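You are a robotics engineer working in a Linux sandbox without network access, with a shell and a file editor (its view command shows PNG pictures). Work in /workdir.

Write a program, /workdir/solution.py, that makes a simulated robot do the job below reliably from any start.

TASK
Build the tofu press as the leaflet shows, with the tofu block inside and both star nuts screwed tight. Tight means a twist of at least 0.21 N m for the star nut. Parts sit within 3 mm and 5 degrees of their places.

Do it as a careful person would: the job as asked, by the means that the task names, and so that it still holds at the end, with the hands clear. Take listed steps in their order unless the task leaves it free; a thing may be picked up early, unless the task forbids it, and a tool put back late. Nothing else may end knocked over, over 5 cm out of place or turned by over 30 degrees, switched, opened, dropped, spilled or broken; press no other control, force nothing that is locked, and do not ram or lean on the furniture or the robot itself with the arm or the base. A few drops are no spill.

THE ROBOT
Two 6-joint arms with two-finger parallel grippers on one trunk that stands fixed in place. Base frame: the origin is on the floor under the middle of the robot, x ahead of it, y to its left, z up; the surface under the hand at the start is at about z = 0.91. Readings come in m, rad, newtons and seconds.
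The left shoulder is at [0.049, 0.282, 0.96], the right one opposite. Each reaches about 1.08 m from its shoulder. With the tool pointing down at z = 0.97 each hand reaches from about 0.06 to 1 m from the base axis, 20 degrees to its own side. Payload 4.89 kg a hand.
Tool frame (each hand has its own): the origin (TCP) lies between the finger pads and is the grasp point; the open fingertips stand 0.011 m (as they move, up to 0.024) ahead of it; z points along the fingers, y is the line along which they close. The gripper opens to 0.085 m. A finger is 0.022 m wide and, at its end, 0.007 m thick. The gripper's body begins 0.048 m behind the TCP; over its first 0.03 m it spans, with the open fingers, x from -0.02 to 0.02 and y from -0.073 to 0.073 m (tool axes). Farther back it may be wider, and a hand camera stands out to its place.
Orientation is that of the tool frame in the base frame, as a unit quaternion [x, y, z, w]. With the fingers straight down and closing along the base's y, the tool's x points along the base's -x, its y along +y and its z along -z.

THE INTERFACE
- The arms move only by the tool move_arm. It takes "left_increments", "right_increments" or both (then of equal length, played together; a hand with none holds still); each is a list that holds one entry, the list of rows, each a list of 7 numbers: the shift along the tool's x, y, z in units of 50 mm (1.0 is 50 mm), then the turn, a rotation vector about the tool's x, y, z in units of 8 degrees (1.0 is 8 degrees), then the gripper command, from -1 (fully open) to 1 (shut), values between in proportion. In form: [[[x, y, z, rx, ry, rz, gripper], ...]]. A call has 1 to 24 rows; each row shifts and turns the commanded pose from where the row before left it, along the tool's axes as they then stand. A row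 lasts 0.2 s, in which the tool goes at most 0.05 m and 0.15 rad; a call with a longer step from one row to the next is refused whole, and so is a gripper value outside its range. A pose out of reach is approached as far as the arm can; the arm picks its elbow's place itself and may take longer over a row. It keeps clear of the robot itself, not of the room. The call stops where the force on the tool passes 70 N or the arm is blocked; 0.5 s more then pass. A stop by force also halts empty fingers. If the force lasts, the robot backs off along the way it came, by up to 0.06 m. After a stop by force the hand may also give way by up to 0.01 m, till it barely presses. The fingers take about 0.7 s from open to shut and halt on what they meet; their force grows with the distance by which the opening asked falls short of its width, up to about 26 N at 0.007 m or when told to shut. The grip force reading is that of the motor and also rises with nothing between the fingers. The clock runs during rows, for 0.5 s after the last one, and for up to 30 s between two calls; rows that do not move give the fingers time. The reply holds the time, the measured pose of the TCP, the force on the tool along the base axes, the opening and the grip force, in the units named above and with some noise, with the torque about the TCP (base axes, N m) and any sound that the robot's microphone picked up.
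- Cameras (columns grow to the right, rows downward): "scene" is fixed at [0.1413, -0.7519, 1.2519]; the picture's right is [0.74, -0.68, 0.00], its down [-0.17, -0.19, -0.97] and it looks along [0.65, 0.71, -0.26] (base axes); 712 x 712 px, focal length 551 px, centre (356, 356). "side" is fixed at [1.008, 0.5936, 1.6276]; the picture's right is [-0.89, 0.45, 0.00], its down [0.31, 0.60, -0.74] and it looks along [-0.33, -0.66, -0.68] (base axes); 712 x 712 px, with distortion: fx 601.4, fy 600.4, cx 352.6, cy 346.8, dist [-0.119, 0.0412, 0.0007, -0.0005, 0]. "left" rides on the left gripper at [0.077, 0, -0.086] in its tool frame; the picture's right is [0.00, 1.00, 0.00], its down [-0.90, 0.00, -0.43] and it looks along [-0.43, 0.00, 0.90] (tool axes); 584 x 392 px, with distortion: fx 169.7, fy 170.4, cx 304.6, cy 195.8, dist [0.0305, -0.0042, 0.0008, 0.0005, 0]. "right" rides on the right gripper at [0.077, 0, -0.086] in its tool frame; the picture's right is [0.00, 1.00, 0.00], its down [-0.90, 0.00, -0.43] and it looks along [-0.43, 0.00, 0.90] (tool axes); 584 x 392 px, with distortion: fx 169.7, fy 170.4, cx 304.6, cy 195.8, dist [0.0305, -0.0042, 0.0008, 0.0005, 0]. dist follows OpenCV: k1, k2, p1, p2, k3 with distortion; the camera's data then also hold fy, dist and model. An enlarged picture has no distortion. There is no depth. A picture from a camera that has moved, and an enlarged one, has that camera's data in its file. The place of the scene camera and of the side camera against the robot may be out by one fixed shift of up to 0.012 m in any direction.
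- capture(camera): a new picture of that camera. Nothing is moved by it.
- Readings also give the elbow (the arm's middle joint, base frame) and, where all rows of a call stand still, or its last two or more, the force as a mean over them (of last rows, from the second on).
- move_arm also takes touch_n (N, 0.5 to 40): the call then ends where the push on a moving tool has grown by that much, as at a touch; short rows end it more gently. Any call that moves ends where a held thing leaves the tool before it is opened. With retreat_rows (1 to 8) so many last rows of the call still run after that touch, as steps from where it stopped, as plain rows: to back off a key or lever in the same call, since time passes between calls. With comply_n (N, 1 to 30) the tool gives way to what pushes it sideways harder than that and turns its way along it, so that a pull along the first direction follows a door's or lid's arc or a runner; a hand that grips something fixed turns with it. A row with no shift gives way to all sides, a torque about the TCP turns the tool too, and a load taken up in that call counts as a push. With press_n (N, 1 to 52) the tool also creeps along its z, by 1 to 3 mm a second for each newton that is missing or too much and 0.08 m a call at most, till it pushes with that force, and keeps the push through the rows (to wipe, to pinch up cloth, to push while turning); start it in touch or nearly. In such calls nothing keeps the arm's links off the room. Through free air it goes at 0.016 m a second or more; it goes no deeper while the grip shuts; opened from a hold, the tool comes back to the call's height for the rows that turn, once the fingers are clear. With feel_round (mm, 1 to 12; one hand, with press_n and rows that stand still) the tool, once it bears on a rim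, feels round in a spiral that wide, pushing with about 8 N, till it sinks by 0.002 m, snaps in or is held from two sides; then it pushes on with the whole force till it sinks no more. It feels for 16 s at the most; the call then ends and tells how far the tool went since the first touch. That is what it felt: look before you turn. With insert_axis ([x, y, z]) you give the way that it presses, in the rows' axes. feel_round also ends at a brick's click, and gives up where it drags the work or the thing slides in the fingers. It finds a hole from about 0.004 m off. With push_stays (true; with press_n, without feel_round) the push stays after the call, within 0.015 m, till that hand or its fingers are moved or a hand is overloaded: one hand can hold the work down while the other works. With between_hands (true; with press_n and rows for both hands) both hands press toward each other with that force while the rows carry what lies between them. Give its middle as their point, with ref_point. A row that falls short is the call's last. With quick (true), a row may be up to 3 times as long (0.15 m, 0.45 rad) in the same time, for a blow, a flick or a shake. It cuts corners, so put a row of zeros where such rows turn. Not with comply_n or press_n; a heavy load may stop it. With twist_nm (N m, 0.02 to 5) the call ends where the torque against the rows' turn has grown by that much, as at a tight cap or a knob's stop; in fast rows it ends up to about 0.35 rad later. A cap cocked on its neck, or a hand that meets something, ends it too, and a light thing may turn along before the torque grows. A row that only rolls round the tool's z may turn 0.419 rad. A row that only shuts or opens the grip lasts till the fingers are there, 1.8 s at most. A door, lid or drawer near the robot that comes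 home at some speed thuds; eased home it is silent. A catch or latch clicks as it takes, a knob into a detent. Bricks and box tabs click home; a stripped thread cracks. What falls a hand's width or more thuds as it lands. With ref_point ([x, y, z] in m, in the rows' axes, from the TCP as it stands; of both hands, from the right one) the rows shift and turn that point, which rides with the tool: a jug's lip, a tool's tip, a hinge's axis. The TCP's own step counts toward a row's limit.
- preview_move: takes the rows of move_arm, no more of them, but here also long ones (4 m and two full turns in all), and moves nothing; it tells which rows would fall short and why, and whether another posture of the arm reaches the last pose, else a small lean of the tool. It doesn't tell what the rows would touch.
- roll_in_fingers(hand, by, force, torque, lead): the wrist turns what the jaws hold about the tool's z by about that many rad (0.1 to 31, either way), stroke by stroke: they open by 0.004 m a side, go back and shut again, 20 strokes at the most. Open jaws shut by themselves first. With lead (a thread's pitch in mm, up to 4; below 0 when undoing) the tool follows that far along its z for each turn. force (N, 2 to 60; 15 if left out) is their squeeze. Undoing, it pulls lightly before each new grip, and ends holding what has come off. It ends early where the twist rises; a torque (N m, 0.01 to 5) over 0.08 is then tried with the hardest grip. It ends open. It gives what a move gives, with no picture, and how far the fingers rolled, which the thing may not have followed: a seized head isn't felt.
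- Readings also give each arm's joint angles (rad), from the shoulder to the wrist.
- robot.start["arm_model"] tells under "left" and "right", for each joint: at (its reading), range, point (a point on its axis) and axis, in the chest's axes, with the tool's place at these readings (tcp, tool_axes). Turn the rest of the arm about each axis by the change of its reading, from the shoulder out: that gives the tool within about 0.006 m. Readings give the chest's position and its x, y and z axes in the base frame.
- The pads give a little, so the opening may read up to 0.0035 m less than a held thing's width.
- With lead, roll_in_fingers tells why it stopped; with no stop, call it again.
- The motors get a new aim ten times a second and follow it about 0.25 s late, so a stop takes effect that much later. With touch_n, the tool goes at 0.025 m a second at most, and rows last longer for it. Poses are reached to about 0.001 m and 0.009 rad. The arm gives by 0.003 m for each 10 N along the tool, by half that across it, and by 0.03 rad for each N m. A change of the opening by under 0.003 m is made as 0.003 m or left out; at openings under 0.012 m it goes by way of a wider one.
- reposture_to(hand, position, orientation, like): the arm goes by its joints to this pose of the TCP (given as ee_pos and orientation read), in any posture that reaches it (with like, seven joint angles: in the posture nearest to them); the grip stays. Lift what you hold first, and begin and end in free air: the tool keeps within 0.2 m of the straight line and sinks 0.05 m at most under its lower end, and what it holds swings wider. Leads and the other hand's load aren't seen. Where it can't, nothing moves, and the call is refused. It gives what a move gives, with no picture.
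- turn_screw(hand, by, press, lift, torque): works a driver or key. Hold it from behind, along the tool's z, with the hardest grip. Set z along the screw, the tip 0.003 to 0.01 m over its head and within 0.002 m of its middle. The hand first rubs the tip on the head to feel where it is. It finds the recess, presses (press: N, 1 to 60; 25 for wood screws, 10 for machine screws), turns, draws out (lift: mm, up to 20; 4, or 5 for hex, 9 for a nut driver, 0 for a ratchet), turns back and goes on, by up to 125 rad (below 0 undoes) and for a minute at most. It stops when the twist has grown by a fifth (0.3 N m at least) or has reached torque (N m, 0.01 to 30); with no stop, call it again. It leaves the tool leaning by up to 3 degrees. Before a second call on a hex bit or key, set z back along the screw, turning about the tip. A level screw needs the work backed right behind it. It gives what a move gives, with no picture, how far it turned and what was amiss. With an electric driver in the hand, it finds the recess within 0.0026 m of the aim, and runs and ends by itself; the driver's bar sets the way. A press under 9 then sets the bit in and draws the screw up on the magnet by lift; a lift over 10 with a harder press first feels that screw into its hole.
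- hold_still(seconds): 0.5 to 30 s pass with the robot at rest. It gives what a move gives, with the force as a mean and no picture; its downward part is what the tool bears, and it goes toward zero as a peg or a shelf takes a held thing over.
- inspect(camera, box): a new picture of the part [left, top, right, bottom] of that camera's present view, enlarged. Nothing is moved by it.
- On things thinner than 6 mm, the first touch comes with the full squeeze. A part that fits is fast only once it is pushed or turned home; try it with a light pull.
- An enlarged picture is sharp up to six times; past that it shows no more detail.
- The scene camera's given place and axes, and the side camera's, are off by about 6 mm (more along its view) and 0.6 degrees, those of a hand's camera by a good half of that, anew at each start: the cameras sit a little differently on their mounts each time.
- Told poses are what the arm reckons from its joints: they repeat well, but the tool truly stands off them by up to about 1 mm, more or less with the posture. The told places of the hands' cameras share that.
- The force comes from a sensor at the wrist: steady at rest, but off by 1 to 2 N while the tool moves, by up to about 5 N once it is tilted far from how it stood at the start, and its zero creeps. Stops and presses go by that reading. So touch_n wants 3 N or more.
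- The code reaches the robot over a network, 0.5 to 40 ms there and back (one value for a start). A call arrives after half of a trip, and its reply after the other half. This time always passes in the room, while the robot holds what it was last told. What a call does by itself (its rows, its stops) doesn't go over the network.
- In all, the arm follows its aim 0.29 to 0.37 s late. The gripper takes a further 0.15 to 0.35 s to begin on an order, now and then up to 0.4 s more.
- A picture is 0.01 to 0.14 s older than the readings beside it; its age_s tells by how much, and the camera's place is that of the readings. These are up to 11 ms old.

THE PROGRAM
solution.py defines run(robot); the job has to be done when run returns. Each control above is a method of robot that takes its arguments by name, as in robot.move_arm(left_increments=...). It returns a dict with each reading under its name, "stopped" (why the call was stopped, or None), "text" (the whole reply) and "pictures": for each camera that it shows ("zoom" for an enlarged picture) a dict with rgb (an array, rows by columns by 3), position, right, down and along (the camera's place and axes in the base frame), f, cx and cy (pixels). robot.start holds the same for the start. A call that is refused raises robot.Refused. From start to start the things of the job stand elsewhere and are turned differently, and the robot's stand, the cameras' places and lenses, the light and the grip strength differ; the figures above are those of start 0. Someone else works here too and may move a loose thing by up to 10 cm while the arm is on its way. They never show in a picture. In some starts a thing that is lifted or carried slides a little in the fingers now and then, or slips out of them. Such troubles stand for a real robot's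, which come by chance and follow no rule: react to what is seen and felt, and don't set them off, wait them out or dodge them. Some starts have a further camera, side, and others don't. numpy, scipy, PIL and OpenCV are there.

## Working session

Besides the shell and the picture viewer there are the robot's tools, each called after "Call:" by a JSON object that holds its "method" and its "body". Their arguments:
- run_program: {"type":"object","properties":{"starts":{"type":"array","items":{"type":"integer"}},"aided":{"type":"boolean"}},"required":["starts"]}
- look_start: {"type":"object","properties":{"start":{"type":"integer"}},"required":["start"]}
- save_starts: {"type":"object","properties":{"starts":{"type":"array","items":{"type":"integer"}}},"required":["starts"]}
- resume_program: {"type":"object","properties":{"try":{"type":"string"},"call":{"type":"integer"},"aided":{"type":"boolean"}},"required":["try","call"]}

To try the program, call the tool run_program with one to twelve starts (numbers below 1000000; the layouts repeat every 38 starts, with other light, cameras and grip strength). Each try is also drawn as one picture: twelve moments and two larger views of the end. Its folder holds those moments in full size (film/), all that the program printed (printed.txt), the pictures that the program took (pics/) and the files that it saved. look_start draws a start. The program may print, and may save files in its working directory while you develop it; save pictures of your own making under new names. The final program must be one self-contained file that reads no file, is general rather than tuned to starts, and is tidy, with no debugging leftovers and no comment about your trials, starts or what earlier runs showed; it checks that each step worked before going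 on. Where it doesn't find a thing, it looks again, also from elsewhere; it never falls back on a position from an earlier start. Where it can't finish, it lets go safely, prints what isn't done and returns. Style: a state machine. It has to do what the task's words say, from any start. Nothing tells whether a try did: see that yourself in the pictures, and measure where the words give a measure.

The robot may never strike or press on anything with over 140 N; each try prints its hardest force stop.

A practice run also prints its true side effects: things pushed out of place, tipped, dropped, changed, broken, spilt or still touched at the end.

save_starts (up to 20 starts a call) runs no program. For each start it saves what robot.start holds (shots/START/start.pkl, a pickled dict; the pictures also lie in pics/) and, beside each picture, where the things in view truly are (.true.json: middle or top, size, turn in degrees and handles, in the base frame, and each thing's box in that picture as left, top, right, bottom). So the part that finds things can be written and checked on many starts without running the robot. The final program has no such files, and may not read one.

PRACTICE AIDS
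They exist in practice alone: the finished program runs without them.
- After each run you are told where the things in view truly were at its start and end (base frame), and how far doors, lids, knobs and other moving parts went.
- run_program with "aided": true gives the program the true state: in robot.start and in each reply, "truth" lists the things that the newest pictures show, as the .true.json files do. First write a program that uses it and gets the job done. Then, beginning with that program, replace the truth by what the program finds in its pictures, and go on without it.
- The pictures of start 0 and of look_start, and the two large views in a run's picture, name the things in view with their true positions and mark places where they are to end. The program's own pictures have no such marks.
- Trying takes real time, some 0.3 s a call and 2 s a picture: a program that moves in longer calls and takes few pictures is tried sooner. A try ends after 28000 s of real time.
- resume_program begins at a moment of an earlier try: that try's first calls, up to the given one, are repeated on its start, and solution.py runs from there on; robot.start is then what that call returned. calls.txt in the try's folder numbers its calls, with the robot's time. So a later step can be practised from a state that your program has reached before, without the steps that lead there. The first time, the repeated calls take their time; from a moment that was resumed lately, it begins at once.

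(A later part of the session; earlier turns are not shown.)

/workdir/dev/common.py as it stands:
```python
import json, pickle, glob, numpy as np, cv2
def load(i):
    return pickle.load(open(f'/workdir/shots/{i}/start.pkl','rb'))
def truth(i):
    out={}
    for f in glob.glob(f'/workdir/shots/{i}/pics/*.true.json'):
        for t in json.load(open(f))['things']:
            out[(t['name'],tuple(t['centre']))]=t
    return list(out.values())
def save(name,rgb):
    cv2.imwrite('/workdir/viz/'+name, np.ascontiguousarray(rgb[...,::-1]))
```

```bash
cd /workdir; cat src/c_vision.py
```

```text
from b_parts import *  # build:drop


# ---------------------------------------------------------------------------
# Finding edge models in pictures
# ---------------------------------------------------------------------------

# Ranges of lightness, chroma and hue in CIE Lab, and how softly each range ends.
COLOURS = {"red": ((20, 75), (36, 99), (10, 41)),
           "brown": ((20, 62), (17, 35), (36, 57)),
           "orange": ((30, 88), (28, 60), (49, 69)),
           "yellow": ((45, 100), (24, 55), (64, 112)),
           "white": ((70, 100), (0, 17), (-180, 180))}
COLOUR_MARGIN = (20, 9, 9)
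WORKSPACE = np.array([[0.12, -0.7], [1.2, 0.7]])

# How far a pose may be off its guess: shifts along x, y, z and turns about them.
FLAT = np.array([20 * MM, 20 * MM, 0, 0, 0, 10 * DEG])
LOOSE = np.array([20 * MM, 20 * MM, 6 * MM, 4 * DEG, 4 * DEG, 10 * DEG])
IN_PLANE, UPRIGHT = (0, 1, 5), (0, 2, 4)


def likeness(lab, colours):
    """How well Lab values fit any of the named colours, from 0 to 1."""
    values = (lab[..., 0], np.hypot(lab[..., 1], lab[..., 2]), np.degrees(np.arctan2(lab[..., 2], lab[..., 1])))
    return np.max([np.prod([np.clip(1 + np.minimum(v - low, high - v) / margin, 0, 1)
                            for v, (low, high), margin in zip(values, COLOURS[name], COLOUR_MARGIN)], 0)
                   for name in colours], 0).astype(np.float32)


class View:
    """An undistorted picture, its camera's pose and the boxes of the hand that stands in its way."""

    def __init__(self, picture, camera, blinds=()):
        lab = cv2.cvtColor(np.asarray(picture["rgb"], np.float32) / 255, cv2.COLOR_RGB2Lab)
        self.lab = cv2.GaussianBlur(lab, (0, 0), 0.7)
        self.size = np.array(lab.shape[1::-1])
        self.f, self.centre = picture["f"], np.array([picture["cx"], picture["cy"]]) - 0.5
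        self.camera, self.blinds = camera, list(blinds)

    eye = property(lambda self: self.camera[:3, 3])

    def project(self, points):
        local = apply(inv(self.camera), points)
        return local[..., :2] / np.maximum(local[..., 2:], 1e-3) * self.f + self.centre

    def frames(self, points):
        pixels = self.project(points)
        return ((pixels > 3) & (pixels < self.size - 4)).all(-1)

    def sees(self, points, boxes):
        return self.frames(points) & ~hidden(points, self.eye, self.blinds + list(boxes))

    def sample(self, pixels, method=cv2.INTER_LINEAR):
        pixels = pixels.astype(np.float32)
        return cv2.remap(self.lab, pixels[..., 0], pixels[..., 1], method, borderMode=cv2.BORDER_REPLICATE)

    def tint(self, shape, T, boxes, colours):
        """How much of a shape's bulk shows one of the colours."""
        points = lattice(shape.boxes_at(T), (-0.6, 0, 0.6))
        points = points[self.sees(points, boxes)]
        return float(likeness(self.sample(self.project(points)[None]), colours).mean()) if len(points) else 0.0


class Trace:
    """The edges that a picture shows across each visible edge point of a shape."""

    def __init__(self, view, shape, T, boxes, reach):
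        toward = unit(apply(inv(T), view.eye) - shape.point)
        a, b = (toward * shape.face_a).sum(1), (toward * shape.face_b).sum(1)
        outline = (a * b < 0) & shape.convex
        crease = (a > 0.05) & (b > 0.05) & ((shape.face_a * shape.face_b).sum(1) < 0.8)
        index = np.flatnonzero(outline | crease)
        index = index[~hidden(apply(T, shape.point[index]), view.eye, shape.boxes_at(T))]
        weight = np.where(outline, 1.0, 0.4) * shape.span / (2.5 * MM)
        self.whole = weight[index].sum()
        index = index[view.sees(apply(T, shape.point[index]), boxes)]
        self.points, self.weight = apply(T, shape.point[index]), weight[index]
        pixels, local = view.project(self.points), apply(inv(view.camera), self.points)
        along = view.project(self.points + shape.tangent[index] @ T[:3, :3].T * MM) - pixels
        across = unit(along)[:, ::-1] * [1, -1]
        self.pixel = local[:, 2] / view.f
        self.lever = np.c_[across, -(across * local[:, :2]).sum(1) / local[:, 2]] @ view.camera[:3, :3].T
        self.offset = self.strength = np.zeros((0, 1))
        if len(index):
            along = unit(along) * np.maximum(np.linalg.norm(along, axis=1) * shape.span[index] / MM, 3)[:, None]
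            self._find_peaks(view, pixels, along, across, min(int(reach / np.median(self.pixel)) + 5, 120))

    def _find_peaks(self, view, pixels, along, across, width):
        steps = np.arange(-2 * width, 2 * width + 1) / 2
        line = pixels[:, None] + steps[:, None] * across[:, None]
        profile = sum(view.sample(line + k * along[:, None], cv2.INTER_CUBIC) for k in (-0.4, -0.2, 0, 0.2, 0.4)) / 5
        slope = np.linalg.norm(profile[:, 2:] - profile[:, :-2], axis=2)
        slope *= 50 / np.clip(profile[:, 1:-1, 0], 25, 50)
        before, middle, after = slope[:, :-2], slope[:, 1:-1], slope[:, 2:]
        peak = middle * ((middle > before) & (middle >= after) & (middle > 0.8))
        place = steps[2:-2] + 0.25 * (before - after) / np.minimum(before - 2 * middle + after, -1e-6)
        best = np.argsort(-peak, axis=1)[:, :max(4, width // 3)]
        peak = np.take_along_axis(peak, best, 1)
        self.strength = peak ** 2 / (peak ** 2 + 2.5 ** 2)
        self.offset = np.take_along_axis(place, best, 1) * self.pixel[:, None]

    def jacobian(self, frame):
        """How far each point moves across its edge as the shape shifts and turns in the frame."""
        lever = self.lever @ frame[:3, :3]
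        return np.c_[lever, np.cross(apply(inv(frame), self.points), lever)]

    def match(self, moved, gate):
        """For each point, moved across its edge by so much: the way to the best edge near it, and its worth."""
        error = self.offset - moved[:, None]
        worth = self.strength * np.exp(-0.5 * (error / np.maximum(gate, 0.8 * self.pixel)[:, None]) ** 2)
        best = np.arange(len(moved)), worth.argmax(1)
        return error[best], worth[best]

    def sweep(self, frame, axes, reach):
        """The best of all moves along three axes of the frame that shift no point by much more than the reach."""
        J = self.jacobian(frame)[:, axes]
        cell = max(reach / 9, 0.35 * MM, 0.7 * np.median(self.pixel))
        count = math.ceil(reach / cell)
        scale = cell / np.where(np.array(axes) < 3, 1.0, np.maximum(np.percentile(np.abs(J), 90, axis=0), 5 * MM))
        moves = np.array(list(itertools.product(range(-count, count + 1), repeat=3)), float)
        bins = np.arange(-4 * count, 4 * count + 1) * cell / 2
        ridge = np.array([self.match(np.full(len(J), place), 0.7 * cell)[1] for place in bins]).T
        ridge = (ridge * self.weight[:, None]).astype(np.float32)
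        some = slice(None, None, 1 + len(J) // 500)
        column = np.rint((moves * scale) @ J[some].T / (cell / 2)).astype(int) + 4 * count
        score = ridge[some][np.arange(column.shape[1]), column.clip(0, len(bins) - 1)].sum(1)
        score *= 1 - 0.04 * (moves ** 2).sum(1) / count ** 2
        move = np.zeros(6)
        move[list(axes)] = moves[score.argmax()] * scale
        return move, cell


Fit = collections.namedtuple("Fit", "pose support seen information")


def fit(view, shape, T, boxes=(), reach=6 * MM, sigma=FLAT, pivot=np.eye(4), axes=IN_PLANE):
    """Move a shape from its guessed pose till its edges lie on the picture's.

    The freedoms are counted in the pivot frame, given in the shape's own. Tells the pose, the share of the
    visible edges that the picture bears out, the share that is visible, and the information on the freedoms.
    """
    start = frame = T @ pivot
    prior = 1 / np.maximum(sigma, 1e-6) ** 2
    gate = reach / 2
    for stage in range(4):
        trace = Trace(view, shape, frame @ inv(pivot), boxes, 1.5 * reach if stage == 0 else 3 * gate)
        if len(trace.weight) < 12:
            return Fit(T, 0.0, 0.0, np.zeros((6, 6)))
        move = np.zeros(6)
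        if stage == 0 and reach > 1.2 * MM:
            move, gate = trace.sweep(frame, axes, reach)
        J, drift = trace.jacobian(frame), untwist(inv(start) @ frame)
        for _ in range(4):
            error, worth = trace.match(J @ move, gate)
            weight = worth * trace.weight / np.maximum(0.6 * MM, 1.5 * trace.pixel) ** 2
            information = J.T @ (J * weight[:, None])
            move += np.linalg.solve(information + np.diag(prior), J.T @ (weight * error) - prior * (drift + move))
        frame = frame @ twist(move)
        gate = max(0.55 * gate, 0.25 * MM)
    worth = trace.match(J @ move, 0.35 * MM)[1]
    return Fit(frame @ inv(pivot), float(np.average(worth, weights=trace.weight)),
               trace.weight.sum() / trace.whole, information)


def top_outline(shape, rest):
    """The height at which a resting shape has most of its upward edges, and which points lie there."""
    points, R = apply(rest, shape.point), rest[:3, :3]
    upward = (np.maximum(shape.face_a @ R[2], shape.face_b @ R[2]) > 0.95) & shape.convex
    heights = points[upward, 2]
    level = max(np.unique(heights.round(3)), key=lambda z: shape.span[upward][np.abs(heights - z) < MM].sum())
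    return level, upward & (np.abs(points[:, 2] - level) < MM)


def candidates(view, shape, rest, colours, period, count):
    """Poses on the counter at which the top outline and colour of a resting shape suit the picture best."""
    level, chosen = top_outline(shape, rest)
    outline, tangent = apply(rest, shape.point[chosen])[:, :2], shape.tangent[chosen] @ rest[:2, :3].T
    radius = np.linalg.norm(outline, axis=1).max()
    cell = np.clip(radius / 30, 2 * MM, 3.5 * MM)
    xs, ys = (np.arange(low, high, cell) for low, high in WORKSPACE.T)
    ground = np.dstack([*np.meshgrid(xs, ys), np.full((len(ys), len(xs)), level)])
    framed = view.frames(ground)
    if framed.sum() < 100:
        return []
    window = ndimage.find_objects(framed.astype(int))[0]
    ground, framed = ground[window], framed[window]
    plan = cv2.GaussianBlur(view.sample(view.project(ground)), (0, 0), 0.6)
    dy, dx = np.gradient(plan, axis=(0, 1))
    energy = (dx * dx + dy * dy).sum(2) + 3.0 ** 2
    layers = [cv2.GaussianBlur((layer.sum(2) / energy * framed).astype(np.float32), (0, 0), 0.6)
              for layer in (dy * dy - dx * dx, -2 * dx * dy)] + [likeness(plan, colours) * framed]
    half = math.ceil(radius / cell) + 1
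    yaws = np.linspace(0, period, math.ceil(period * radius / (1.5 * cell)), endpoint=False)
    best, best_yaw = np.zeros(framed.shape, np.float32), np.zeros(framed.shape)
    for yaw in yaws:
        spots = np.rint(outline @ turn(z=yaw)[:2, :2].T / cell).astype(np.int32) + half
        angle = 2 * (np.arctan2(tangent[:, 1], tangent[:, 0]) + yaw)
        kernels = np.zeros((3, 2 * half + 1, 2 * half + 1), np.float32)
        for kernel, wave in zip(kernels, (np.cos(angle), np.sin(angle))):
            np.add.at(kernel, (spots[:, 1], spots[:, 0]), wave * shape.span[chosen] / shape.span[chosen].sum())
        cv2.fillConvexPoly(kernels[2], cv2.convexHull(spots), 1.0)
        kernels[2] /= kernels[2].sum()
        a, b, colour = (cv2.filter2D(layer, -1, kernel, borderType=cv2.BORDER_CONSTANT)
                        for layer, kernel in zip(layers, kernels))
        score = (a + b) * np.minimum(colour + 0.05, 0.8)
        best_yaw[score > best] = yaw
        best = np.maximum(best, score)
    rows, columns = np.nonzero((best == ndimage.maximum_filter(best, 9)) & (best > 0.08))
    order = np.argsort(-best[rows, columns])[:count]
    return [shift(*ground[r, c, :2]) @ turn(z=best_yaw[r, c]) @ rest for r, c in zip(rows[order], columns[order])]
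```

```bash
cd /workdir; cat src/d_arm.py src/e_scene.py
```

```text
from b_parts import *  # build:drop


# ---------------------------------------------------------------------------
# The arms
# ---------------------------------------------------------------------------

OPENING = 85 * MM
ROW_TIME = 0.2
ROW_SHIFT = 50 * MM
ROW_TURN = 8 * DEG
MAX_ROWS = 24
FAST, CARRY, SLOW, CREEP = 0.22, 0.14, 0.025, 0.008
TOUCH = 5
HEADROOM = COUNTER + 0.16
TRANSIT = HEADROOM + 0.06


class Trouble(Exception):
    """A step did not come out as it should."""


def downward(azimuth, tilt=0.0):
    """A tool pointing down with its x along the azimuth, the fingers leaning that way by the tilt."""
    return turn(z=azimuth) @ turn(x=math.pi) @ turn(y=tilt)


def fingertip(gap):
    """How far the fingertips stand ahead of the TCP at this opening."""
    return math.sqrt(0.0575 ** 2 - (gap / 2 - 0.0057) ** 2) - 0.033


def hand_shape(gap):
    """The bulk of the fingers, their links, the palm and the cameras in the tool frame."""
    shape = Shape()
    h, tip = gap / 2 / MM, fingertip(gap) / MM
    heel, knuckle = (h + 7, tip - 44), (h + 25, tip - 50.5)
    elbow = np.array([55, -63]) + gap / OPENING * np.array([7, -24])
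    links = [((h + 8, tip - 15), (h + 14, tip - 46), 13.5), ((12.7, -77), heel, 19.5),
             (knuckle, elbow, 13.5), (elbow, (30.6, -83), 13.5)]
    for side in (turn(), turn(z=math.pi)):
        shape.bulk((-11, 11), (h, h + 7.5), (tip - 38, tip), side)
        for start, end, depth in links:
            y, z = np.subtract(end, start)
            frame = side @ shift(0, start[0] * MM, start[1] * MM) @ turn(x=math.atan2(z, y))
            shape.bulk((-depth, depth), (-5, math.hypot(y, z) + 5), (-6.5, 6.5), frame)
    shape.bulk((-30, 30), (-42.5, 42.5), (-100, -65)).bulk((-40, 40), (-42.5, 42.5), (-260, -100))
    return shape.bulk((-60, -35), (-22, 22), (-110, -70)).bulk((35, 100), (-22, 22), (-115, -72))


def angle_about(axis, a, b):
    return math.atan2(np.cross(a, b) @ axis, a @ b - (a @ axis) * (b @ axis))


class Kinematics:
    """Closed-form joint angles of one arm, in the posture that it starts in."""

    def __init__(self, model, chest):
        used = [0, 1, 3, 4, 5, 6]
        self.start = np.array(model["at"])[used]
        self.range = np.array(model["range"])[used]
        self.point = np.array(model["point"])[used] + chest
        self.axis = unit(np.array(model["axis"])[used])
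        self.tool = np.array(model["tool_axes"]).T
        self.hand = (model["tcp"] + chest - self.point[4]) @ self.tool[:, 2]
        self.offset = (self.point[4] - self.point[0]) @ self.axis[1]
        self.link = (self.point[5] - self.point[4]) @ self.axis[4]
        self.upper, self.fore = (v - self.axis[1] * (v @ self.axis[1])
                                 for v in np.diff(self.point[1:4], axis=0))
        self.branch = np.sign(np.cross(self.tool[:, 2], self.axis[1]) @ self.axis[4])

    def _wrist(self, T):
        wrist = T[:3, 3] - self.hand * T[:3, 2] - self.point[0]
        swing = math.atan2(wrist[1], wrist[0]) - math.asin(np.clip(self.offset / norm(wrist[:2]), -1, 1))
        normal = np.array([-math.sin(swing), math.cos(swing), 0.0])
        fifth = self.branch * unit(np.cross(T[:3, 2], normal))
        wrist = wrist - self.link * fifth
        return wrist - normal * (wrist @ normal), normal, fifth

    def slack(self, T):
        """How much farther the arm could stretch at this pose; below zero it is out of reach."""
        return norm(self.upper) + norm(self.fore) - norm(self._wrist(T)[0])

    def joints(self, T):
        wrist, normal, fifth = self._wrist(T)
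        a, b = norm(self.upper), norm(self.fore)
        d = min(norm(wrist), a + b)
        rise = math.acos(np.clip((a * a + d * d - b * b) / (2 * a * d), -1, 1))
        upper = a * Rotation.from_rotvec(-rise * normal).apply(unit(wrist))
        pairs = [(self.axis[1], normal), (self.upper, upper), (self.fore, wrist - upper),
                 (self.axis[4], fifth), (self.tool[:, 2], T[:3, 2]), (self.tool[:, 0], T[:3, 0])]
        R, change = np.eye(3), []
        for axis, (was, wanted) in zip(self.axis, pairs):
            change.append(angle_about(R @ axis, R @ was, wanted))
            R = R @ turn(*axis * change[-1])[:3, :3]
        middle = self.range.mean(1)
        return middle + wrap(self.start + change - middle)

    def allows(self, T, slack=8 * MM):
        q = self.joints(T)
        room = np.minimum(q - self.range[:, 0], self.range[:, 1] - q)
        return self.slack(T) > slack and room.min() > 0.1 and abs(math.sin(q[4])) > 0.3

    def roll(self, T):
        """The last joint's angle, counted about the tool's z."""
        return self.joints(T)[5] * np.sign(self.axis[5] @ self.tool[:, 2])


class Arm:
    """Moves one arm along straight lines and keeps its latest readings."""

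    def __init__(self, robot, side):
        self.robot, self.side = robot, side
        self.reading = robot.start
        self.kinematics = Kinematics(robot.start["arm_model"][side], np.array(robot.start["chest position"]))
        self.shoulder = self.kinematics.point[0]
        self.aim = self.pose
        self.opening = OPENING

    def read(self, name):
        return np.array(self.reading[f"{self.side}_{name}"])

    @property
    def pose(self):
        return pose(self.read("ee_pos"), Rotation.from_quat(self.read("orientation")).as_matrix())

    @property
    def gap(self):
        return float(self.read("finger_gap"))

    def within_reach(self, T, slack=10 * MM):
        """The pose, drawn toward the shoulder as far as the arm needs."""
        for _ in range(3):
            lack = max(0.0, slack - self.kinematics.slack(T))
            T = shift(*unit((self.shoulder - T[:3, 3])[:2]) * lack * 1.05) @ T
        return T

    def path(self, start, goal, speed, spin=0.68):
        """Poses one row apart on the way to the goal; the wrist rolls the way that its joint allows."""
        kinematics = self.kinematics
        line = goal[:3, 3] - start[:3, 3]
        axis = np.cross(start[:3, 2], goal[:3, 2])
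        lean = unit(axis) * math.atan2(norm(axis), start[:3, 2] @ goal[:3, 2])

        def leaning(s):
            return pose(start[:3, 3] + s * line, turn(*s * lean)[:3, :3] @ start[:3, :3])

        rolls = np.unwrap([kinematics.roll(leaning(s)) for s in np.linspace(0, 1, 5)])
        roll = heading(inv(leaning(1.0)) @ goal)
        roll += 2 * math.pi * round((kinematics.roll(goal) - rolls[-1] - roll) / (2 * math.pi))
        count = math.ceil(max(norm(line) / speed, math.hypot(norm(lean), roll) / spin) / ROW_TIME - 1e-6)
        pace = np.r_[0.4, np.ones(count), 0.4] if count > 1 else np.ones(1)
        poses = [leaning(s) @ turn(z=s * roll) for s in np.cumsum(pace) / pace.sum()]
        least = min(kinematics.slack(start), kinematics.slack(goal), 10 * MM)
        return [self.within_reach(T, least) for T in poses[:-1]] + [goal]

    def play(self, poses, **options):
        """Send the poses as rows. Tells why the arm stopped early, if it did."""
        grip = 1 - 2 * self.opening / OPENING
        for k in range(0, len(poses), MAX_ROWS):
            rows, aim = [], self.aim
            for T in poses[k:k + MAX_ROWS]:
                step, aim = untwist(inv(aim) @ T), T
                rows.append([*(step[:3] / ROW_SHIFT).tolist(), *(step[3:] / ROW_TURN).tolist(), grip])
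            self.reading = self.robot.move_arm(**{f"{self.side}_increments": [rows]}, **options)
            error = untwist(inv(aim) @ self.pose)
            astray = norm(error[:3]) > 10 * MM or norm(error[3:]) > 4 * DEG
            stopped = self.reading["stopped"] or ("the arm fell short" if astray else None)
            self.aim = self.pose if stopped or "press_n" in options else aim
            if stopped:
                return stopped
        return None

    def move(self, *goals, speed=FAST, spin=0.68):
        """Go through the goals in turn; anything that stops the arm is a trouble."""
        legs = zip((self.aim,) + goals, goals)
        stopped = self.play([T for start, goal in legs for T in self.path(start, goal, speed, spin)])
        if stopped:
            raise Trouble(stopped)

    def feel(self, goal, speed, force=TOUCH):
        """Go toward the goal till something is touched. Tells whether the arm was stopped."""
        return bool(self.play(self.path(self.aim, goal, speed, 0.15), touch_n=force))

    def travel(self, goal, level, speed=FAST):
        """Go up to the level, across, and down to the goal."""
        over = [self.within_reach(shift(z=max(0.0, level - T[2, 3])) @ T) for T in (self.aim, goal)]
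        step = untwist(inv(self.aim) @ goal)
        near = norm((goal - self.aim)[:2, 3]) < 20 * MM and norm(step[3:]) < 15 * DEG
        self.move(*([] if near else over), goal, speed=speed)

    def settle(self, goal, points, tolerance):
        """Bring points that ride with the tool to where the goal puts them, as seen from above.

        The arm rounds off steps under a millimetre, so each try steps aside and comes back in one longer step.
        """
        wanted = apply(goal, points)
        centre = wanted.mean(0)
        lever = np.cross(UP, wanted - centre)[:, :2]
        start, made, needed = self.aim, np.zeros(3), []
        for attempt in range(12):
            miss = (wanted - apply(self.pose, points))[:, :2]
            if np.linalg.norm(miss, axis=1).max() < tolerance * (1 + attempt / 10):
                return
            needed.append(made + np.r_[miss.mean(0), (miss * lever).sum() / (lever ** 2).sum()])
            made = np.median(needed, axis=0)
            aim = about(centre, shift(*made[:2]) @ turn(z=made[2])) @ start
            aside = turn(z=0.3 + 1.7 * attempt) @ shift(5 * MM) @ turn(z=2 * DEG - 0.3 - 1.7 * attempt)
            stopped = self.play([about(centre, aside) @ aim, aim])
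            if stopped:
                raise Trouble(stopped)

    def grip(self, opening):
        self.opening = float(np.clip(opening, 0.0, OPENING))
        self.play([self.aim])

    def call(self, control, **arguments):
        """Run one of the robot's own routines with this hand. Tells why it stopped early, if it did."""
        self.reading = getattr(self.robot, control)(hand=self.side, **arguments)
        self.aim, self.opening = self.pose, self.gap
        return self.reading["stopped"]
from c_vision import *  # build:drop
from d_arm import *  # build:drop


# ---------------------------------------------------------------------------
# What is known of the things on the counter
# ---------------------------------------------------------------------------

class Part:
    """A thing that rests on the counter or rides on a carrier: the base, the rack or an arm."""

    def __init__(self, kind, T, carrier=None):
        self.kind, self.home = kind, T
        self.put(T, carrier)

    def put(self, T, carrier):
        self.carrier = carrier
        self.local = inv(carrier.pose) @ T if carrier else T

    @property
    def pose(self):
        return self.carrier.pose @ self.local if self.carrier else self.local

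    @property
    def points(self):
        return apply(self.pose, self.kind.shape.point)


def racked_boards():
    """The boards that a full rack holds, with their poses in it."""
    return [(kind, shift(0, y * MM, RACK_FLOOR * MM)) for kind in (LONG, SHORT) for y in RACK_SLOTS[kind.name]]


def loaded(kind, riders):
    shape = Shape().join(kind.shape, np.eye(4))
    for rider, local in riders:
        shape.join(rider.shape, local)
    return shape


class Scene:
    """All parts that have been found, and the ways to find them in a view."""

    LEAST_SUPPORT = {BASE: 0.47, RACK: 0.47, GRID: 0.68, LID: 0.58, TOFU: 0.6, BAR: 0.54, NUT: 0.6}

    def __init__(self):
        self.parts = []

    def first(self, kind):
        return next((part for part in self.parts if part.kind is kind), None)

    def riders(self, carrier, kind=None):
        return [part for part in self.parts if part.carrier is carrier and kind in (None, part.kind)]

    def loose(self, kind):
        return [part for part in self.parts
                if part.kind is kind and (part.carrier is None or part.carrier is self.first(RACK))]

    def shape(self, part):
        return loaded(part.kind, [(rider.kind, rider.local) for rider in self.riders(part)])

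    def others(self, part):
        return [other for other in self.parts if part is None or part not in (other, other.carrier)]

    def boxes(self, without=None):
        return [box for part in self.others(without) for box in part.kind.shape.boxes_at(part.pose)]

    def points(self, without=None):
        return np.vstack([part.points for part in self.others(without)] or [np.zeros((0, 3))])

    def measure(self, view, part, reach, sigma=FLAT, **options):
        """Fit a part and its riders to the view, starting from where it is believed to be."""
        return fit(view, self.shape(part), part.pose, self.boxes(part), reach, sigma, **options)

    def scan(self, view, kinds):
        """Look all over the view for these kinds, and move or add the parts that it shows."""
        sightings = []
        for kind in kinds:
            known = self.first(kind) if kind in (BASE, RACK) else None
            shape = self.shape(known) if known else loaded(kind, racked_boards() if kind is RACK else [])
            rest = shift(z=COUNTER + (DISH_FLOOR * MM if kind is TOFU else 0))
            for guess in candidates(view, shape, rest, kind.colours, 2 * math.pi if known else kind.period, 4):
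                result = fit(view, shape, guess)
                if (result.support > self.LEAST_SUPPORT[kind] and result.seen > 0.6
                        and view.tint(shape, result.pose, [], kind.colours) > 0.3):
                    sightings.append((result.support, kind, result.pose))
        fresh = []
        for _, kind, T in sorted(sightings, key=lambda sighting: -sighting[0]):
            stale = [part for part in self.loose(kind) if part not in fresh]
            taken = [box for part in self.parts if part not in stale and part.carrier not in stale
                     for box in part.kind.shape.boxes_at(part.pose)]
            if clearance(lattice(kind.shape.boxes_at(T), (-0.8, -0.4, 0, 0.4, 0.8)), taken) < -MM:
                continue
            nearest = min(stale, key=lambda part: norm((part.pose - T)[:2, 3]), default=None)
            room = sum(part.kind is kind for part in self.parts) < max(1, len(kind.seats))
            if nearest and (not room or norm((nearest.pose - T)[:2, 3]) < 25 * MM):
                nearest.put(T, None)
                fresh.append(nearest)
            elif room:
                fresh.append(self.add(kind, T))
        return fresh

    def add(self, kind, T):
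        part = Part(kind, T)
        self.parts.append(part)
        if kind is RACK:
            self.parts += [Part(board, T @ local, part) for board, local in racked_boards()]
        return part


# ---------------------------------------------------------------------------
# The hands' cameras
# ---------------------------------------------------------------------------

def told_pose(picture):
    axes = np.stack([picture["right"], picture["down"], picture["along"]], 1)
    return pose(picture["position"], Rotation.from_matrix(axes).as_matrix())


class Camera:
    """A hand's camera and what has been learnt of how it truly sits on its mount."""

    MOUNT_ERROR = np.r_[[3 * MM] * 3, [0.4 * DEG] * 3]
    ARM_ERROR = np.r_[[0.3 * MM] * 3, [0.05 * DEG] * 3]

    def __init__(self, arm):
        picture = arm.robot.start["pictures"][arm.side]
        self.arm, self.calibrated = arm, False
        self.nominal = self.mount = inv(arm.pose) @ told_pose(picture)
        self.f, self.centre = picture["f"], np.array([picture["cx"], picture["cy"]])
        self.size = np.array(np.shape(picture["rgb"])[1::-1])

    def look(self, points, margin=8):
        """An enlarged view of those of the points that the hand does not hide."""
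        arm, hand = self.arm, hand_shape(self.arm.gap)
        camera = arm.pose @ self.mount
        shown = ~hidden(points, camera[:3, 3], hand.boxes_at(arm.pose))
        local = apply(inv(camera), points[shown] if shown.any() else points)
        pixels = (local[:, :2] / np.maximum(local[:, 2:], 20 * MM) * self.f + self.centre).clip(0, self.size)
        half = np.minimum(np.maximum(np.ptp(pixels, axis=0) / 2 + margin, self.size / 12 + 1), self.size / 2)
        middle = ((pixels.min(0) + pixels.max(0)) / 2).clip(half, self.size - half)
        box = np.r_[middle - half, middle + half].astype(int).tolist()
        picture = arm.robot.inspect(camera=arm.side, box=box)["pictures"]["zoom"]
        tool = told_pose(picture) @ inv(self.nominal)
        return View(picture, tool @ self.mount, hand.boxes_at(tool))

    def vantage(self, target, distance, azimuth):
        """A tool pose in reach from which the camera looks at the target, as steeply as it can."""
        outward = unit((target - self.arm.shoulder) * [1, 1, 0])
        for lean in np.arange(0, 46, 7.5) * DEG:
            T = turn(*np.cross(outward, UP) * lean) @ downward(azimuth)
            T[:3, 3] = target - T[:3, :3] @ (self.mount[:3, 3] + distance * UP)
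            T[2, 3] = max(T[2, 3], TRANSIT)
            if self.arm.kinematics.allows(T, 15 * MM):
                return T
        return None

    def calibrate(self, views, shape, T, boxes):
        """Learn the mount from views of one resting thing. Tells that thing's pose."""
        tools = [view.camera @ inv(self.mount) for view in views]
        for reach in (8 * MM, 2.5 * MM, 1 * MM):
            sightings = []
            for view, tool in zip(views, tools):
                view.camera = tool @ self.mount
                result = fit(view, shape, T, boxes, reach, LOOSE)
                if result.support > 0.35:
                    spread = np.linalg.inv(result.information + np.diag(LOOSE ** -2)) + np.diag(self.ARM_ERROR ** 2)
                    sightings.append((tool, inv(view.camera) @ result.pose, np.linalg.cholesky(np.linalg.inv(spread))))
            if len(sightings) < 2:
                raise Trouble(f"the {self.arm.side} camera could not be calibrated")

            def solution(p, start=T):
                return self.nominal @ twist(p[:6] * self.MOUNT_ERROR), start @ shift(*p[6:8]) @ turn(z=p[8])

            def residuals(p):
                mount, T = solution(p)
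                return np.concatenate([p[:6]] + [untwist(inv(T) @ tool @ mount @ seen) @ root
                                                 for tool, seen, root in sightings])

            self.mount, T = solution(least_squares(residuals, np.zeros(9), x_scale="jac", loss="soft_l1").x)
        self.calibrated = True
        return T
```

```bash
cd /workdir; cat src/f_plan.py; cat dev/hooks.py dev/show.py
```

```text
from e_scene import *  # build:drop


# ---------------------------------------------------------------------------
# Choosing how to take hold
# ---------------------------------------------------------------------------

HOVER = 2.5 * MM
OPEN_BY, RELEASE_BY = 18 * MM, 6 * MM

Hold = collections.namedtuple("Hold", "cost arm tool width")
Plan = collections.namedtuple("Plan", "cost arm tool width seat")
Pull = collections.namedtuple("Pull", "cost thing handle hold step angle")


def holds(kind, arms):
    """The ways to hold a kind of part: the tool's pose in the part's frame, at a cost."""
    grip = kind.grip
    for arm, spin, offset, tilt in itertools.product(arms, kind.turns, grip.offsets, grip.tilts):
        tool = (spin @ shift(offset * MM, 0, grip.height * MM) @ downward(0, tilt * DEG)
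                @ shift(z=-fingertip(grip.width * MM)))
        cost = grip.offsets.index(offset) + grip.tilts.index(tilt) + 3 * arms.index(arm)
        yield Hold(cost, arm, tool, grip.width * MM)


def lowest_carry(kind):
    """How far down on the base the fingers can take a part: those that it fills the mould with stay outside."""
    seat = kind.seats[0][2, 3]
    return max(seat, (WALL_TOP + 2 - kind.grip.height) * MM) if kind in (GRID, TOFU) else seat


def slid(pull, share=1.0):
    """The move that a thing has made after this share of a pull."""
    return about(pull.thing.pose[:3, 3], shift(*pull.step * share) @ turn(z=pull.angle * share))


class Planner:
    """Picks an arm and a hold that reach and keep the hand clear, both where a part is and where it goes."""

    def __init__(self, scene, arms):
        self.scene, self.shoulders = scene, np.array([arm.shoulder for arm in arms])
        self.kit = self.shoulders[:, :2].astype(np.float32)

    def note_kit(self):
        """Nothing unknown stands between the robot and the parts that were seen."""
        self.kit = cv2.convexHull(np.vstack([self.kit, self.scene.points()[:, :2]]).astype(np.float32))[:, 0]

    def beyond_kit(self, points):
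        return max([0.0] + [-cv2.pointPolygonTest(self.kit, (float(x), float(y)), True) for x, y, _ in points])

    def reach_cost(self, arm, T, lift):
        slack = min(arm.kinematics.slack(T), arm.kinematics.slack(shift(z=lift) @ T))
        return max(0.0, 30 * MM - slack) / (8 * MM) if slack > 6 * MM else math.inf

    def room_cost(self, arm, T, gap, points):
        """The cost of the hand standing at a pose, from what it comes near."""
        if not arm.kinematics.allows(T, 0):
            return math.inf
        boxes = hand_shape(gap).boxes_at(T)
        corners = lattice(boxes)
        room = clearance(points[np.linalg.norm(points - T[:3, 3], axis=1) < 0.2], boxes)
        if room < 0 or corners[:, 2].min() < COUNTER + MM:
            return math.inf
        beyond = self.beyond_kit(corners[corners[:, 2] < TRANSIT])
        return max(0.0, 5 * MM - room) / MM + max(0.0, beyond - 25 * MM) / (5 * MM)

    def placings(self, part, seats, arms, base):
        """The plans whose arm reaches the seat with the base at this pose, the cheapest first."""
        kind, plans = part.kind, []
        for hold, seat in itertools.product(holds(kind, arms), seats):
            for spin in kind.turns:
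                low = base @ shift(z=lowest_carry(kind) - seat[2, 3]) @ seat @ spin @ hold.tool
                lift = kind.entry + 3 * HOVER - lowest_carry(kind)
                plans.append(Plan(hold.cost + self.reach_cost(hold.arm, low, lift), *hold[1:], seat @ spin))
        return sorted((plan for plan in plans if plan.cost < math.inf), key=lambda plan: plan.cost)

    def plan(self, part, seats, arms, moved=None, move=np.eye(4)):
        """The best plan for a part, or None. The rack or the base may be thought of as moved."""
        base = self.scene.first(BASE)
        place = (move if moved is base else np.eye(4)) @ base.pose
        start = (move if moved and moved is part.carrier else np.eye(4)) @ part.pose
        lift = part.kind.size[2] + 6 * MM if part.carrier else 20 * MM
        points = np.vstack([apply(move, other.points) if moved and moved in (other, other.carrier) else other.points
                            for other in self.scene.others(part)])
        plans = [plan._replace(cost=plan.cost + self.reach_cost(plan.arm, start @ plan.tool, lift))
                 for plan in self.placings(part, seats, arms, place)]
        best = Plan(math.inf, None, None, None, None)
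        for plan in sorted(plans, key=lambda plan: plan.cost):
            if plan.cost >= best.cost:
                break
            low = place @ shift(z=lowest_carry(part.kind) - plan.seat[2, 3]) @ plan.seat @ plan.tool
            cost = plan.cost + self.room_cost(plan.arm, low, plan.width + RELEASE_BY, points)
            if cost < best.cost:
                cost += self.room_cost(plan.arm, start @ plan.tool, plan.width + OPEN_BY, points)
                cost += abs(plan.arm.kinematics.roll(low) - plan.arm.kinematics.roll(start @ plan.tool)) / 3
            if cost < best.cost:
                best = plan._replace(cost=cost)
        return best if best.arm else None

    def pull(self, part, seats, arms):
        """The least slide of the rack or the base that gives a plan for the part, or None."""
        things = [self.scene.first(BASE)] + ([part.carrier] if part.carrier else [])
        pulls = []
        for thing in things:
            toward = self.shoulders.mean(0) - thing.pose[:3, 3]
            angles = (0, -12, 12, -24, 24) if thing.kind is RACK else (0,)
            for swing, length, angle in itertools.product(range(-60, 61, 20), (15, 25, 35, 44), angles):
                step = turn(z=swing * DEG)[:3, :3] @ unit(toward * [1, 1, 0]) * length * MM
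                pulls.append(Pull((length + abs(angle)) / 6, thing, None, None, step, angle * DEG))
        best = Pull(math.inf, *[None] * 5)
        for pull in sorted(pulls, key=lambda pull: pull.cost):
            if pull.cost >= best.cost:
                break
            if not self.can_slide(pull):
                continue
            plan = self.plan(part, seats, arms, pull.thing, slid(pull))
            if plan and pull.cost + plan.cost < best.cost:
                handle, hold = self.handle(pull, arms)
                if handle:
                    best = pull._replace(cost=pull.cost + plan.cost, handle=handle, hold=hold)
        return best if best.thing else None

    def can_slide(self, pull):
        """Whether a slide stays near the thing's first place, off the other parts and within the kit."""
        thing = pull.thing
        total = slid(pull) @ thing.pose
        if norm((total - thing.home)[:2, 3]) > 45 * MM or abs(heading(inv(thing.home) @ total)) > 25 * DEG:
            return False
        outline = [(thing.pose, thing.kind.size / 2)]
        points = self.scene.points(thing) * [1, 1, 0] + COUNTER * UP
        least = min(clearance(points, outline), 3 * MM)
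        return (all(clearance(apply(inv(slid(pull, share)), points), outline) >= least for share in (0.3, 0.6, 1))
                and self.beyond_kit(apply(slid(pull), lattice(outline))) < 8 * MM)

    def handle(self, pull, arms):
        """The part by which a thing is best slid, and the hold on it."""
        thing = pull.thing
        handles = self.scene.riders(thing, BAR) or [thing] if thing.kind is BASE else self.scene.riders(thing)
        best = (math.inf, None, None)
        for handle in handles:
            points = np.vstack([part.points for part in self.scene.parts if part is not handle])
            for hold in holds(handle.kind, arms):
                T = handle.pose @ hold.tool
                cost = (hold.cost + norm((T - thing.pose)[:2, 3]) / (20 * MM)
                        + self.reach_cost(hold.arm, T, 40 * MM) + self.reach_cost(hold.arm, slid(pull) @ T, 40 * MM))
                if cost < best[0] and abs(hold.arm.kinematics.roll(T)) + abs(pull.angle) < 2.85:
                    cost += self.room_cost(hold.arm, T, hold.width + OPEN_BY, points)
                    best = (cost, handle, hold) if cost < best[0] else best
        return best[1:]
"""Development harness: logs states, moves and fits, and keeps every view with its fits."""
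import sys,time,pickle,traceback; sys.path[:0]=['/workdir/src','/workdir/dev']
import g_job, e_scene, c_vision, d_arm, f_plan
from g_job import *
np.set_printoptions(suppress=True,linewidth=220,precision=2)
U=np.r_[[MM]*3,[DEG]*3]
VIEWS=[]; T0=time.time(); JOB=[None]; CALLS=[0]
LOG=[None]; SIM=[0]
def P(*a):
    if LOG[0] is None: LOG[0]=open('log.txt','w')
    print(f'[{CALLS[0]}]',*a,file=LOG[0],flush=True)
def print_(*a): P('PRINT',*a); print(*a)
g_job.print=print_
class Proxy:
    def __init__(s,robot): s._r=robot; s.start=robot.start; s.Refused=robot.Refused; s.last=robot.start
    def __getattr__(s,name):
        f=getattr(s._r,name)
        def call(**k):
            CALLS[0]+=1; r=f(**k); s.last=r; SIM[0]=r.get('time_s',SIM[0])
            extra={a:b for a,b in r.items() if not a.startswith(('left_','right_','chest','text','pictures','truth','stopped','time_s')) and 'joints allow' not in a and 'times;' not in a}
            if r.get('stopped') or extra: P('   !',name,r.get('stopped'),extra,*[f"{h[0]}F {r[h+'_contact_force']} gap {r[h+'_finger_gap']}" for h in('left','right') if h+'_increments' in k or k.get('hand')==h])
            return r
        return call
def name_of(shape):
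    for k in(BASE,RACK,LONG,SHORT,GRID,TOFU,LID,BAR,NUT):
        n=len(k.shape.samples)
        if shape is k.shape or len(shape.samples)>=n and np.allclose(shape.samples[:n],k.shape.samples): return k.name
    return '?'
_fit=c_vision.fit
def fit_(view,shape,T,boxes=(),reach=6*MM,sigma=FLAT,pivot=np.eye(4),axes=IN_PLANE):
    r=_fit(view,shape,T,boxes,reach,sigma,pivot,axes)
    caller=sys._getframe(1).f_code.co_name
    if caller=='measure': caller=sys._getframe(2).f_code.co_name
    if hasattr(view,'log'): view.log['fits'].append(dict(name=name_of(shape),caller=caller,samples=shape.samples.astype(np.float32),own=shape.boxes,T=T,boxes=list(boxes),reach=reach,sigma=sigma,pivot=pivot,axes=axes,result=r,camera=view.camera))
    if caller!='scan' or r.support>.45:
        P(f"     v{getattr(view,'log',{}).get('n')} {caller} {name_of(shape)} r{reach/MM:.0f} sup {r.support:.2f} seen {r.seen:.2f} d",untwist(inv(T)@r.pose)/U, np.round(r.pose[:3,3],3).tolist() if caller=='scan' else '')
    return r
for m in(g_job,e_scene): m.fit=fit_
_View=c_vision.View
class View_(_View):
    def __init__(s,picture,camera,blinds=()):
        super().__init__(picture,camera,blinds)
        pic={k:v for k,v in picture.items() if k!='rgb'}; pic['png']=cv2.imencode('.png',np.asarray(picture['rgb']))[1]
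        s.log=dict(n=len(VIEWS),call=CALLS[0],pic=pic,camera=camera,blinds=list(blinds),fits=[]); VIEWS.append(s.log)
e_scene.View=View_
def wrap_(cls,name,before=None,after=None):
    f=getattr(cls,name)
    def g(s,*a,**k):
        n=CALLS[0]
        if before: before(s,*a,**k)
        r=f(s,*a,**k)
        if after: after(s,r,CALLS[0]-n,*a,**k)
        return r
    setattr(cls,name,g)
def truth_rel(job):
    tr=job.arm.robot.last.get('truth') or []
    return '; '.join(f"{t['name'][:9]} {t['centre']} {t['yaw']:.0f} t{t['tilt']}" for t in tr if job.part and t['name'][:4] in(job.part.kind.name[:4],'pres'))
for st in State:
    if st is not State.DONE:
        wrap_(Job,'on_'+st.name.lower(),lambda s,st=st:P(f'== {st.name} step {s.step} {s.arm.side} sim {SIM[0]} real {time.time()-T0:.0f} cpu {time.process_time():.0f}'))
def planned(s,r,n):
    if s.plan and s.step<10: P('   plan',s.kind.name,s.plan.arm.side,'cost %.1f'%s.plan.cost,'tool',untwist(s.plan.tool)[:3]/MM,'tilt %.0f'%math.degrees(math.acos(-s.plan.tool[2,2].clip(-1,1))),'seat',s.plan.seat[:3,3]/MM)
    if r is State.PULL: P('   pull',s.pull.thing.kind.name,s.pull.step/MM,s.pull.angle/DEG)
wrap_(Job,'on_plan',None,planned)
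wrap_(Arm,'settle',None,lambda s,r,n,goal,points,tol:P('     settle',n,'calls, miss',((apply(goal,points)-apply(s.pose,points))/MM).round(2).tolist()))
wrap_(Arm,'feel',None,lambda s,r,n,goal,*a,**k:P('     feel',r,'short',(s.pose-goal)[:3,3]/MM,'F',s.read('contact_force'),'M',s.read('wrist_torque')))
wrap_(Arm,'grip',None,lambda s,r,n,o:P('     grip',round(o/MM,1),'gap',s.gap,s.read('gripper_force')))
wrap_(Camera,'calibrate',None,lambda s,r,n,*a:P('   mount',s.arm.side,untwist(inv(s.nominal)@s.mount)/U,'base',r[:2,3].round(4).tolist(),heading(r)/DEG))
wrap_(Job,'observe',None,lambda s,r,n,*a:P('     part in seat',untwist(inv(r)@s.part.pose)/U,'in hand',untwist(s.plan.tool@s.part.local)/U))
def run(robot,job=Job):
    try: JOB[0]=job(Proxy(robot)); JOB[0].run()
    except Exception: traceback.print_exc(file=sys.stdout)
    finally:
        P('end real %.0f cpu %.0f'%(time.time()-T0,time.process_time()))
        for v in VIEWS:
            for f in v['fits']: f['result']=tuple(f['result'])
        pickle.dump(VIEWS,open('views.pkl','wb'))
"""show.py RUN n n n ... : draws the last fit of each thing on those views."""
import sys,glob,pickle; sys.path[:0]=['/workdir/src','/workdir/dev']
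from c_vision import *
from common import save
np.set_printoptions(suppress=True,linewidth=220,precision=2)
U=np.r_[[MM]*3,[DEG]*3]
def views(run): return pickle.load(open(glob.glob(f'/workdir/runs/{run}*/views.pkl')[0],'rb'))
def mk(v):
    pic=dict(v['pic'],rgb=cv2.imdecode(v['pic']['png'],1)); return View(pic,v['fits'][-1]['camera'] if v['fits'] else v['camera'],v['blinds']),pic['rgb']
def shape_of(f):
    s=Shape(); s.samples=f['samples'].astype(float); s.boxes=f['own']; return s
def draw(view,rgb,items,k=1.5):
    im=cv2.resize(rgb,None,fx=k,fy=k,interpolation=cv2.INTER_CUBIC)
    for shape,T,boxes in items:
        tr=Trace(view,shape,T,boxes,1*MM)
        if not len(tr.weight): continue
        w=tr.match(np.zeros(len(tr.weight)),.35*MM)[1]
        for q,s in zip((view.project(tr.points)+.5)*k-.5,w): cv2.circle(im,(int(q[0]*16),int(q[1]*16)),12,(0,255,0) if s>.4 else (255,0,255),-1,cv2.LINE_AA,4)
    return im
def sheet(ims,cols):
    H=max(i.shape[0] for i in ims); rows=[]
    for k in range(0,len(ims),cols): rows.append(np.hstack([np.pad(i,((0,H-i.shape[0]),(0,4),(0,0))) for i in ims[k:k+cols]]))
    W=max(r.shape[1] for r in rows); return np.vstack([np.pad(r,((0,4),(0,W-r.shape[1]),(0,0))) for r in rows])
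if __name__=='__main__':
    V=views(sys.argv[1]); ims=[]; ns=sys.argv[2:]; k=1 if len(ns)>4 else 1.5
    for n in ns:
        v=V[int(n)]; view,rgb=mk(v); best={}
        for f in v['fits']:
            key=(f['name'],tuple(np.round(f['result'][0][:2,3]/.025)))
            if f['caller']=='scan' and f['result'][1]<.47: continue
            if key not in best or f['result'][1]>best[key]['result'][1]: best[key]=f
        im=draw(view,rgb,[(shape_of(f),f['result'][0],f['boxes']) for f in best.values()],k)
        cv2.putText(im,n,(4,16),0,.6,(255,255,0),2); ims.append(im)
    save('m.png',sheet(ims,3 if len(ns)>4 else 2))
```

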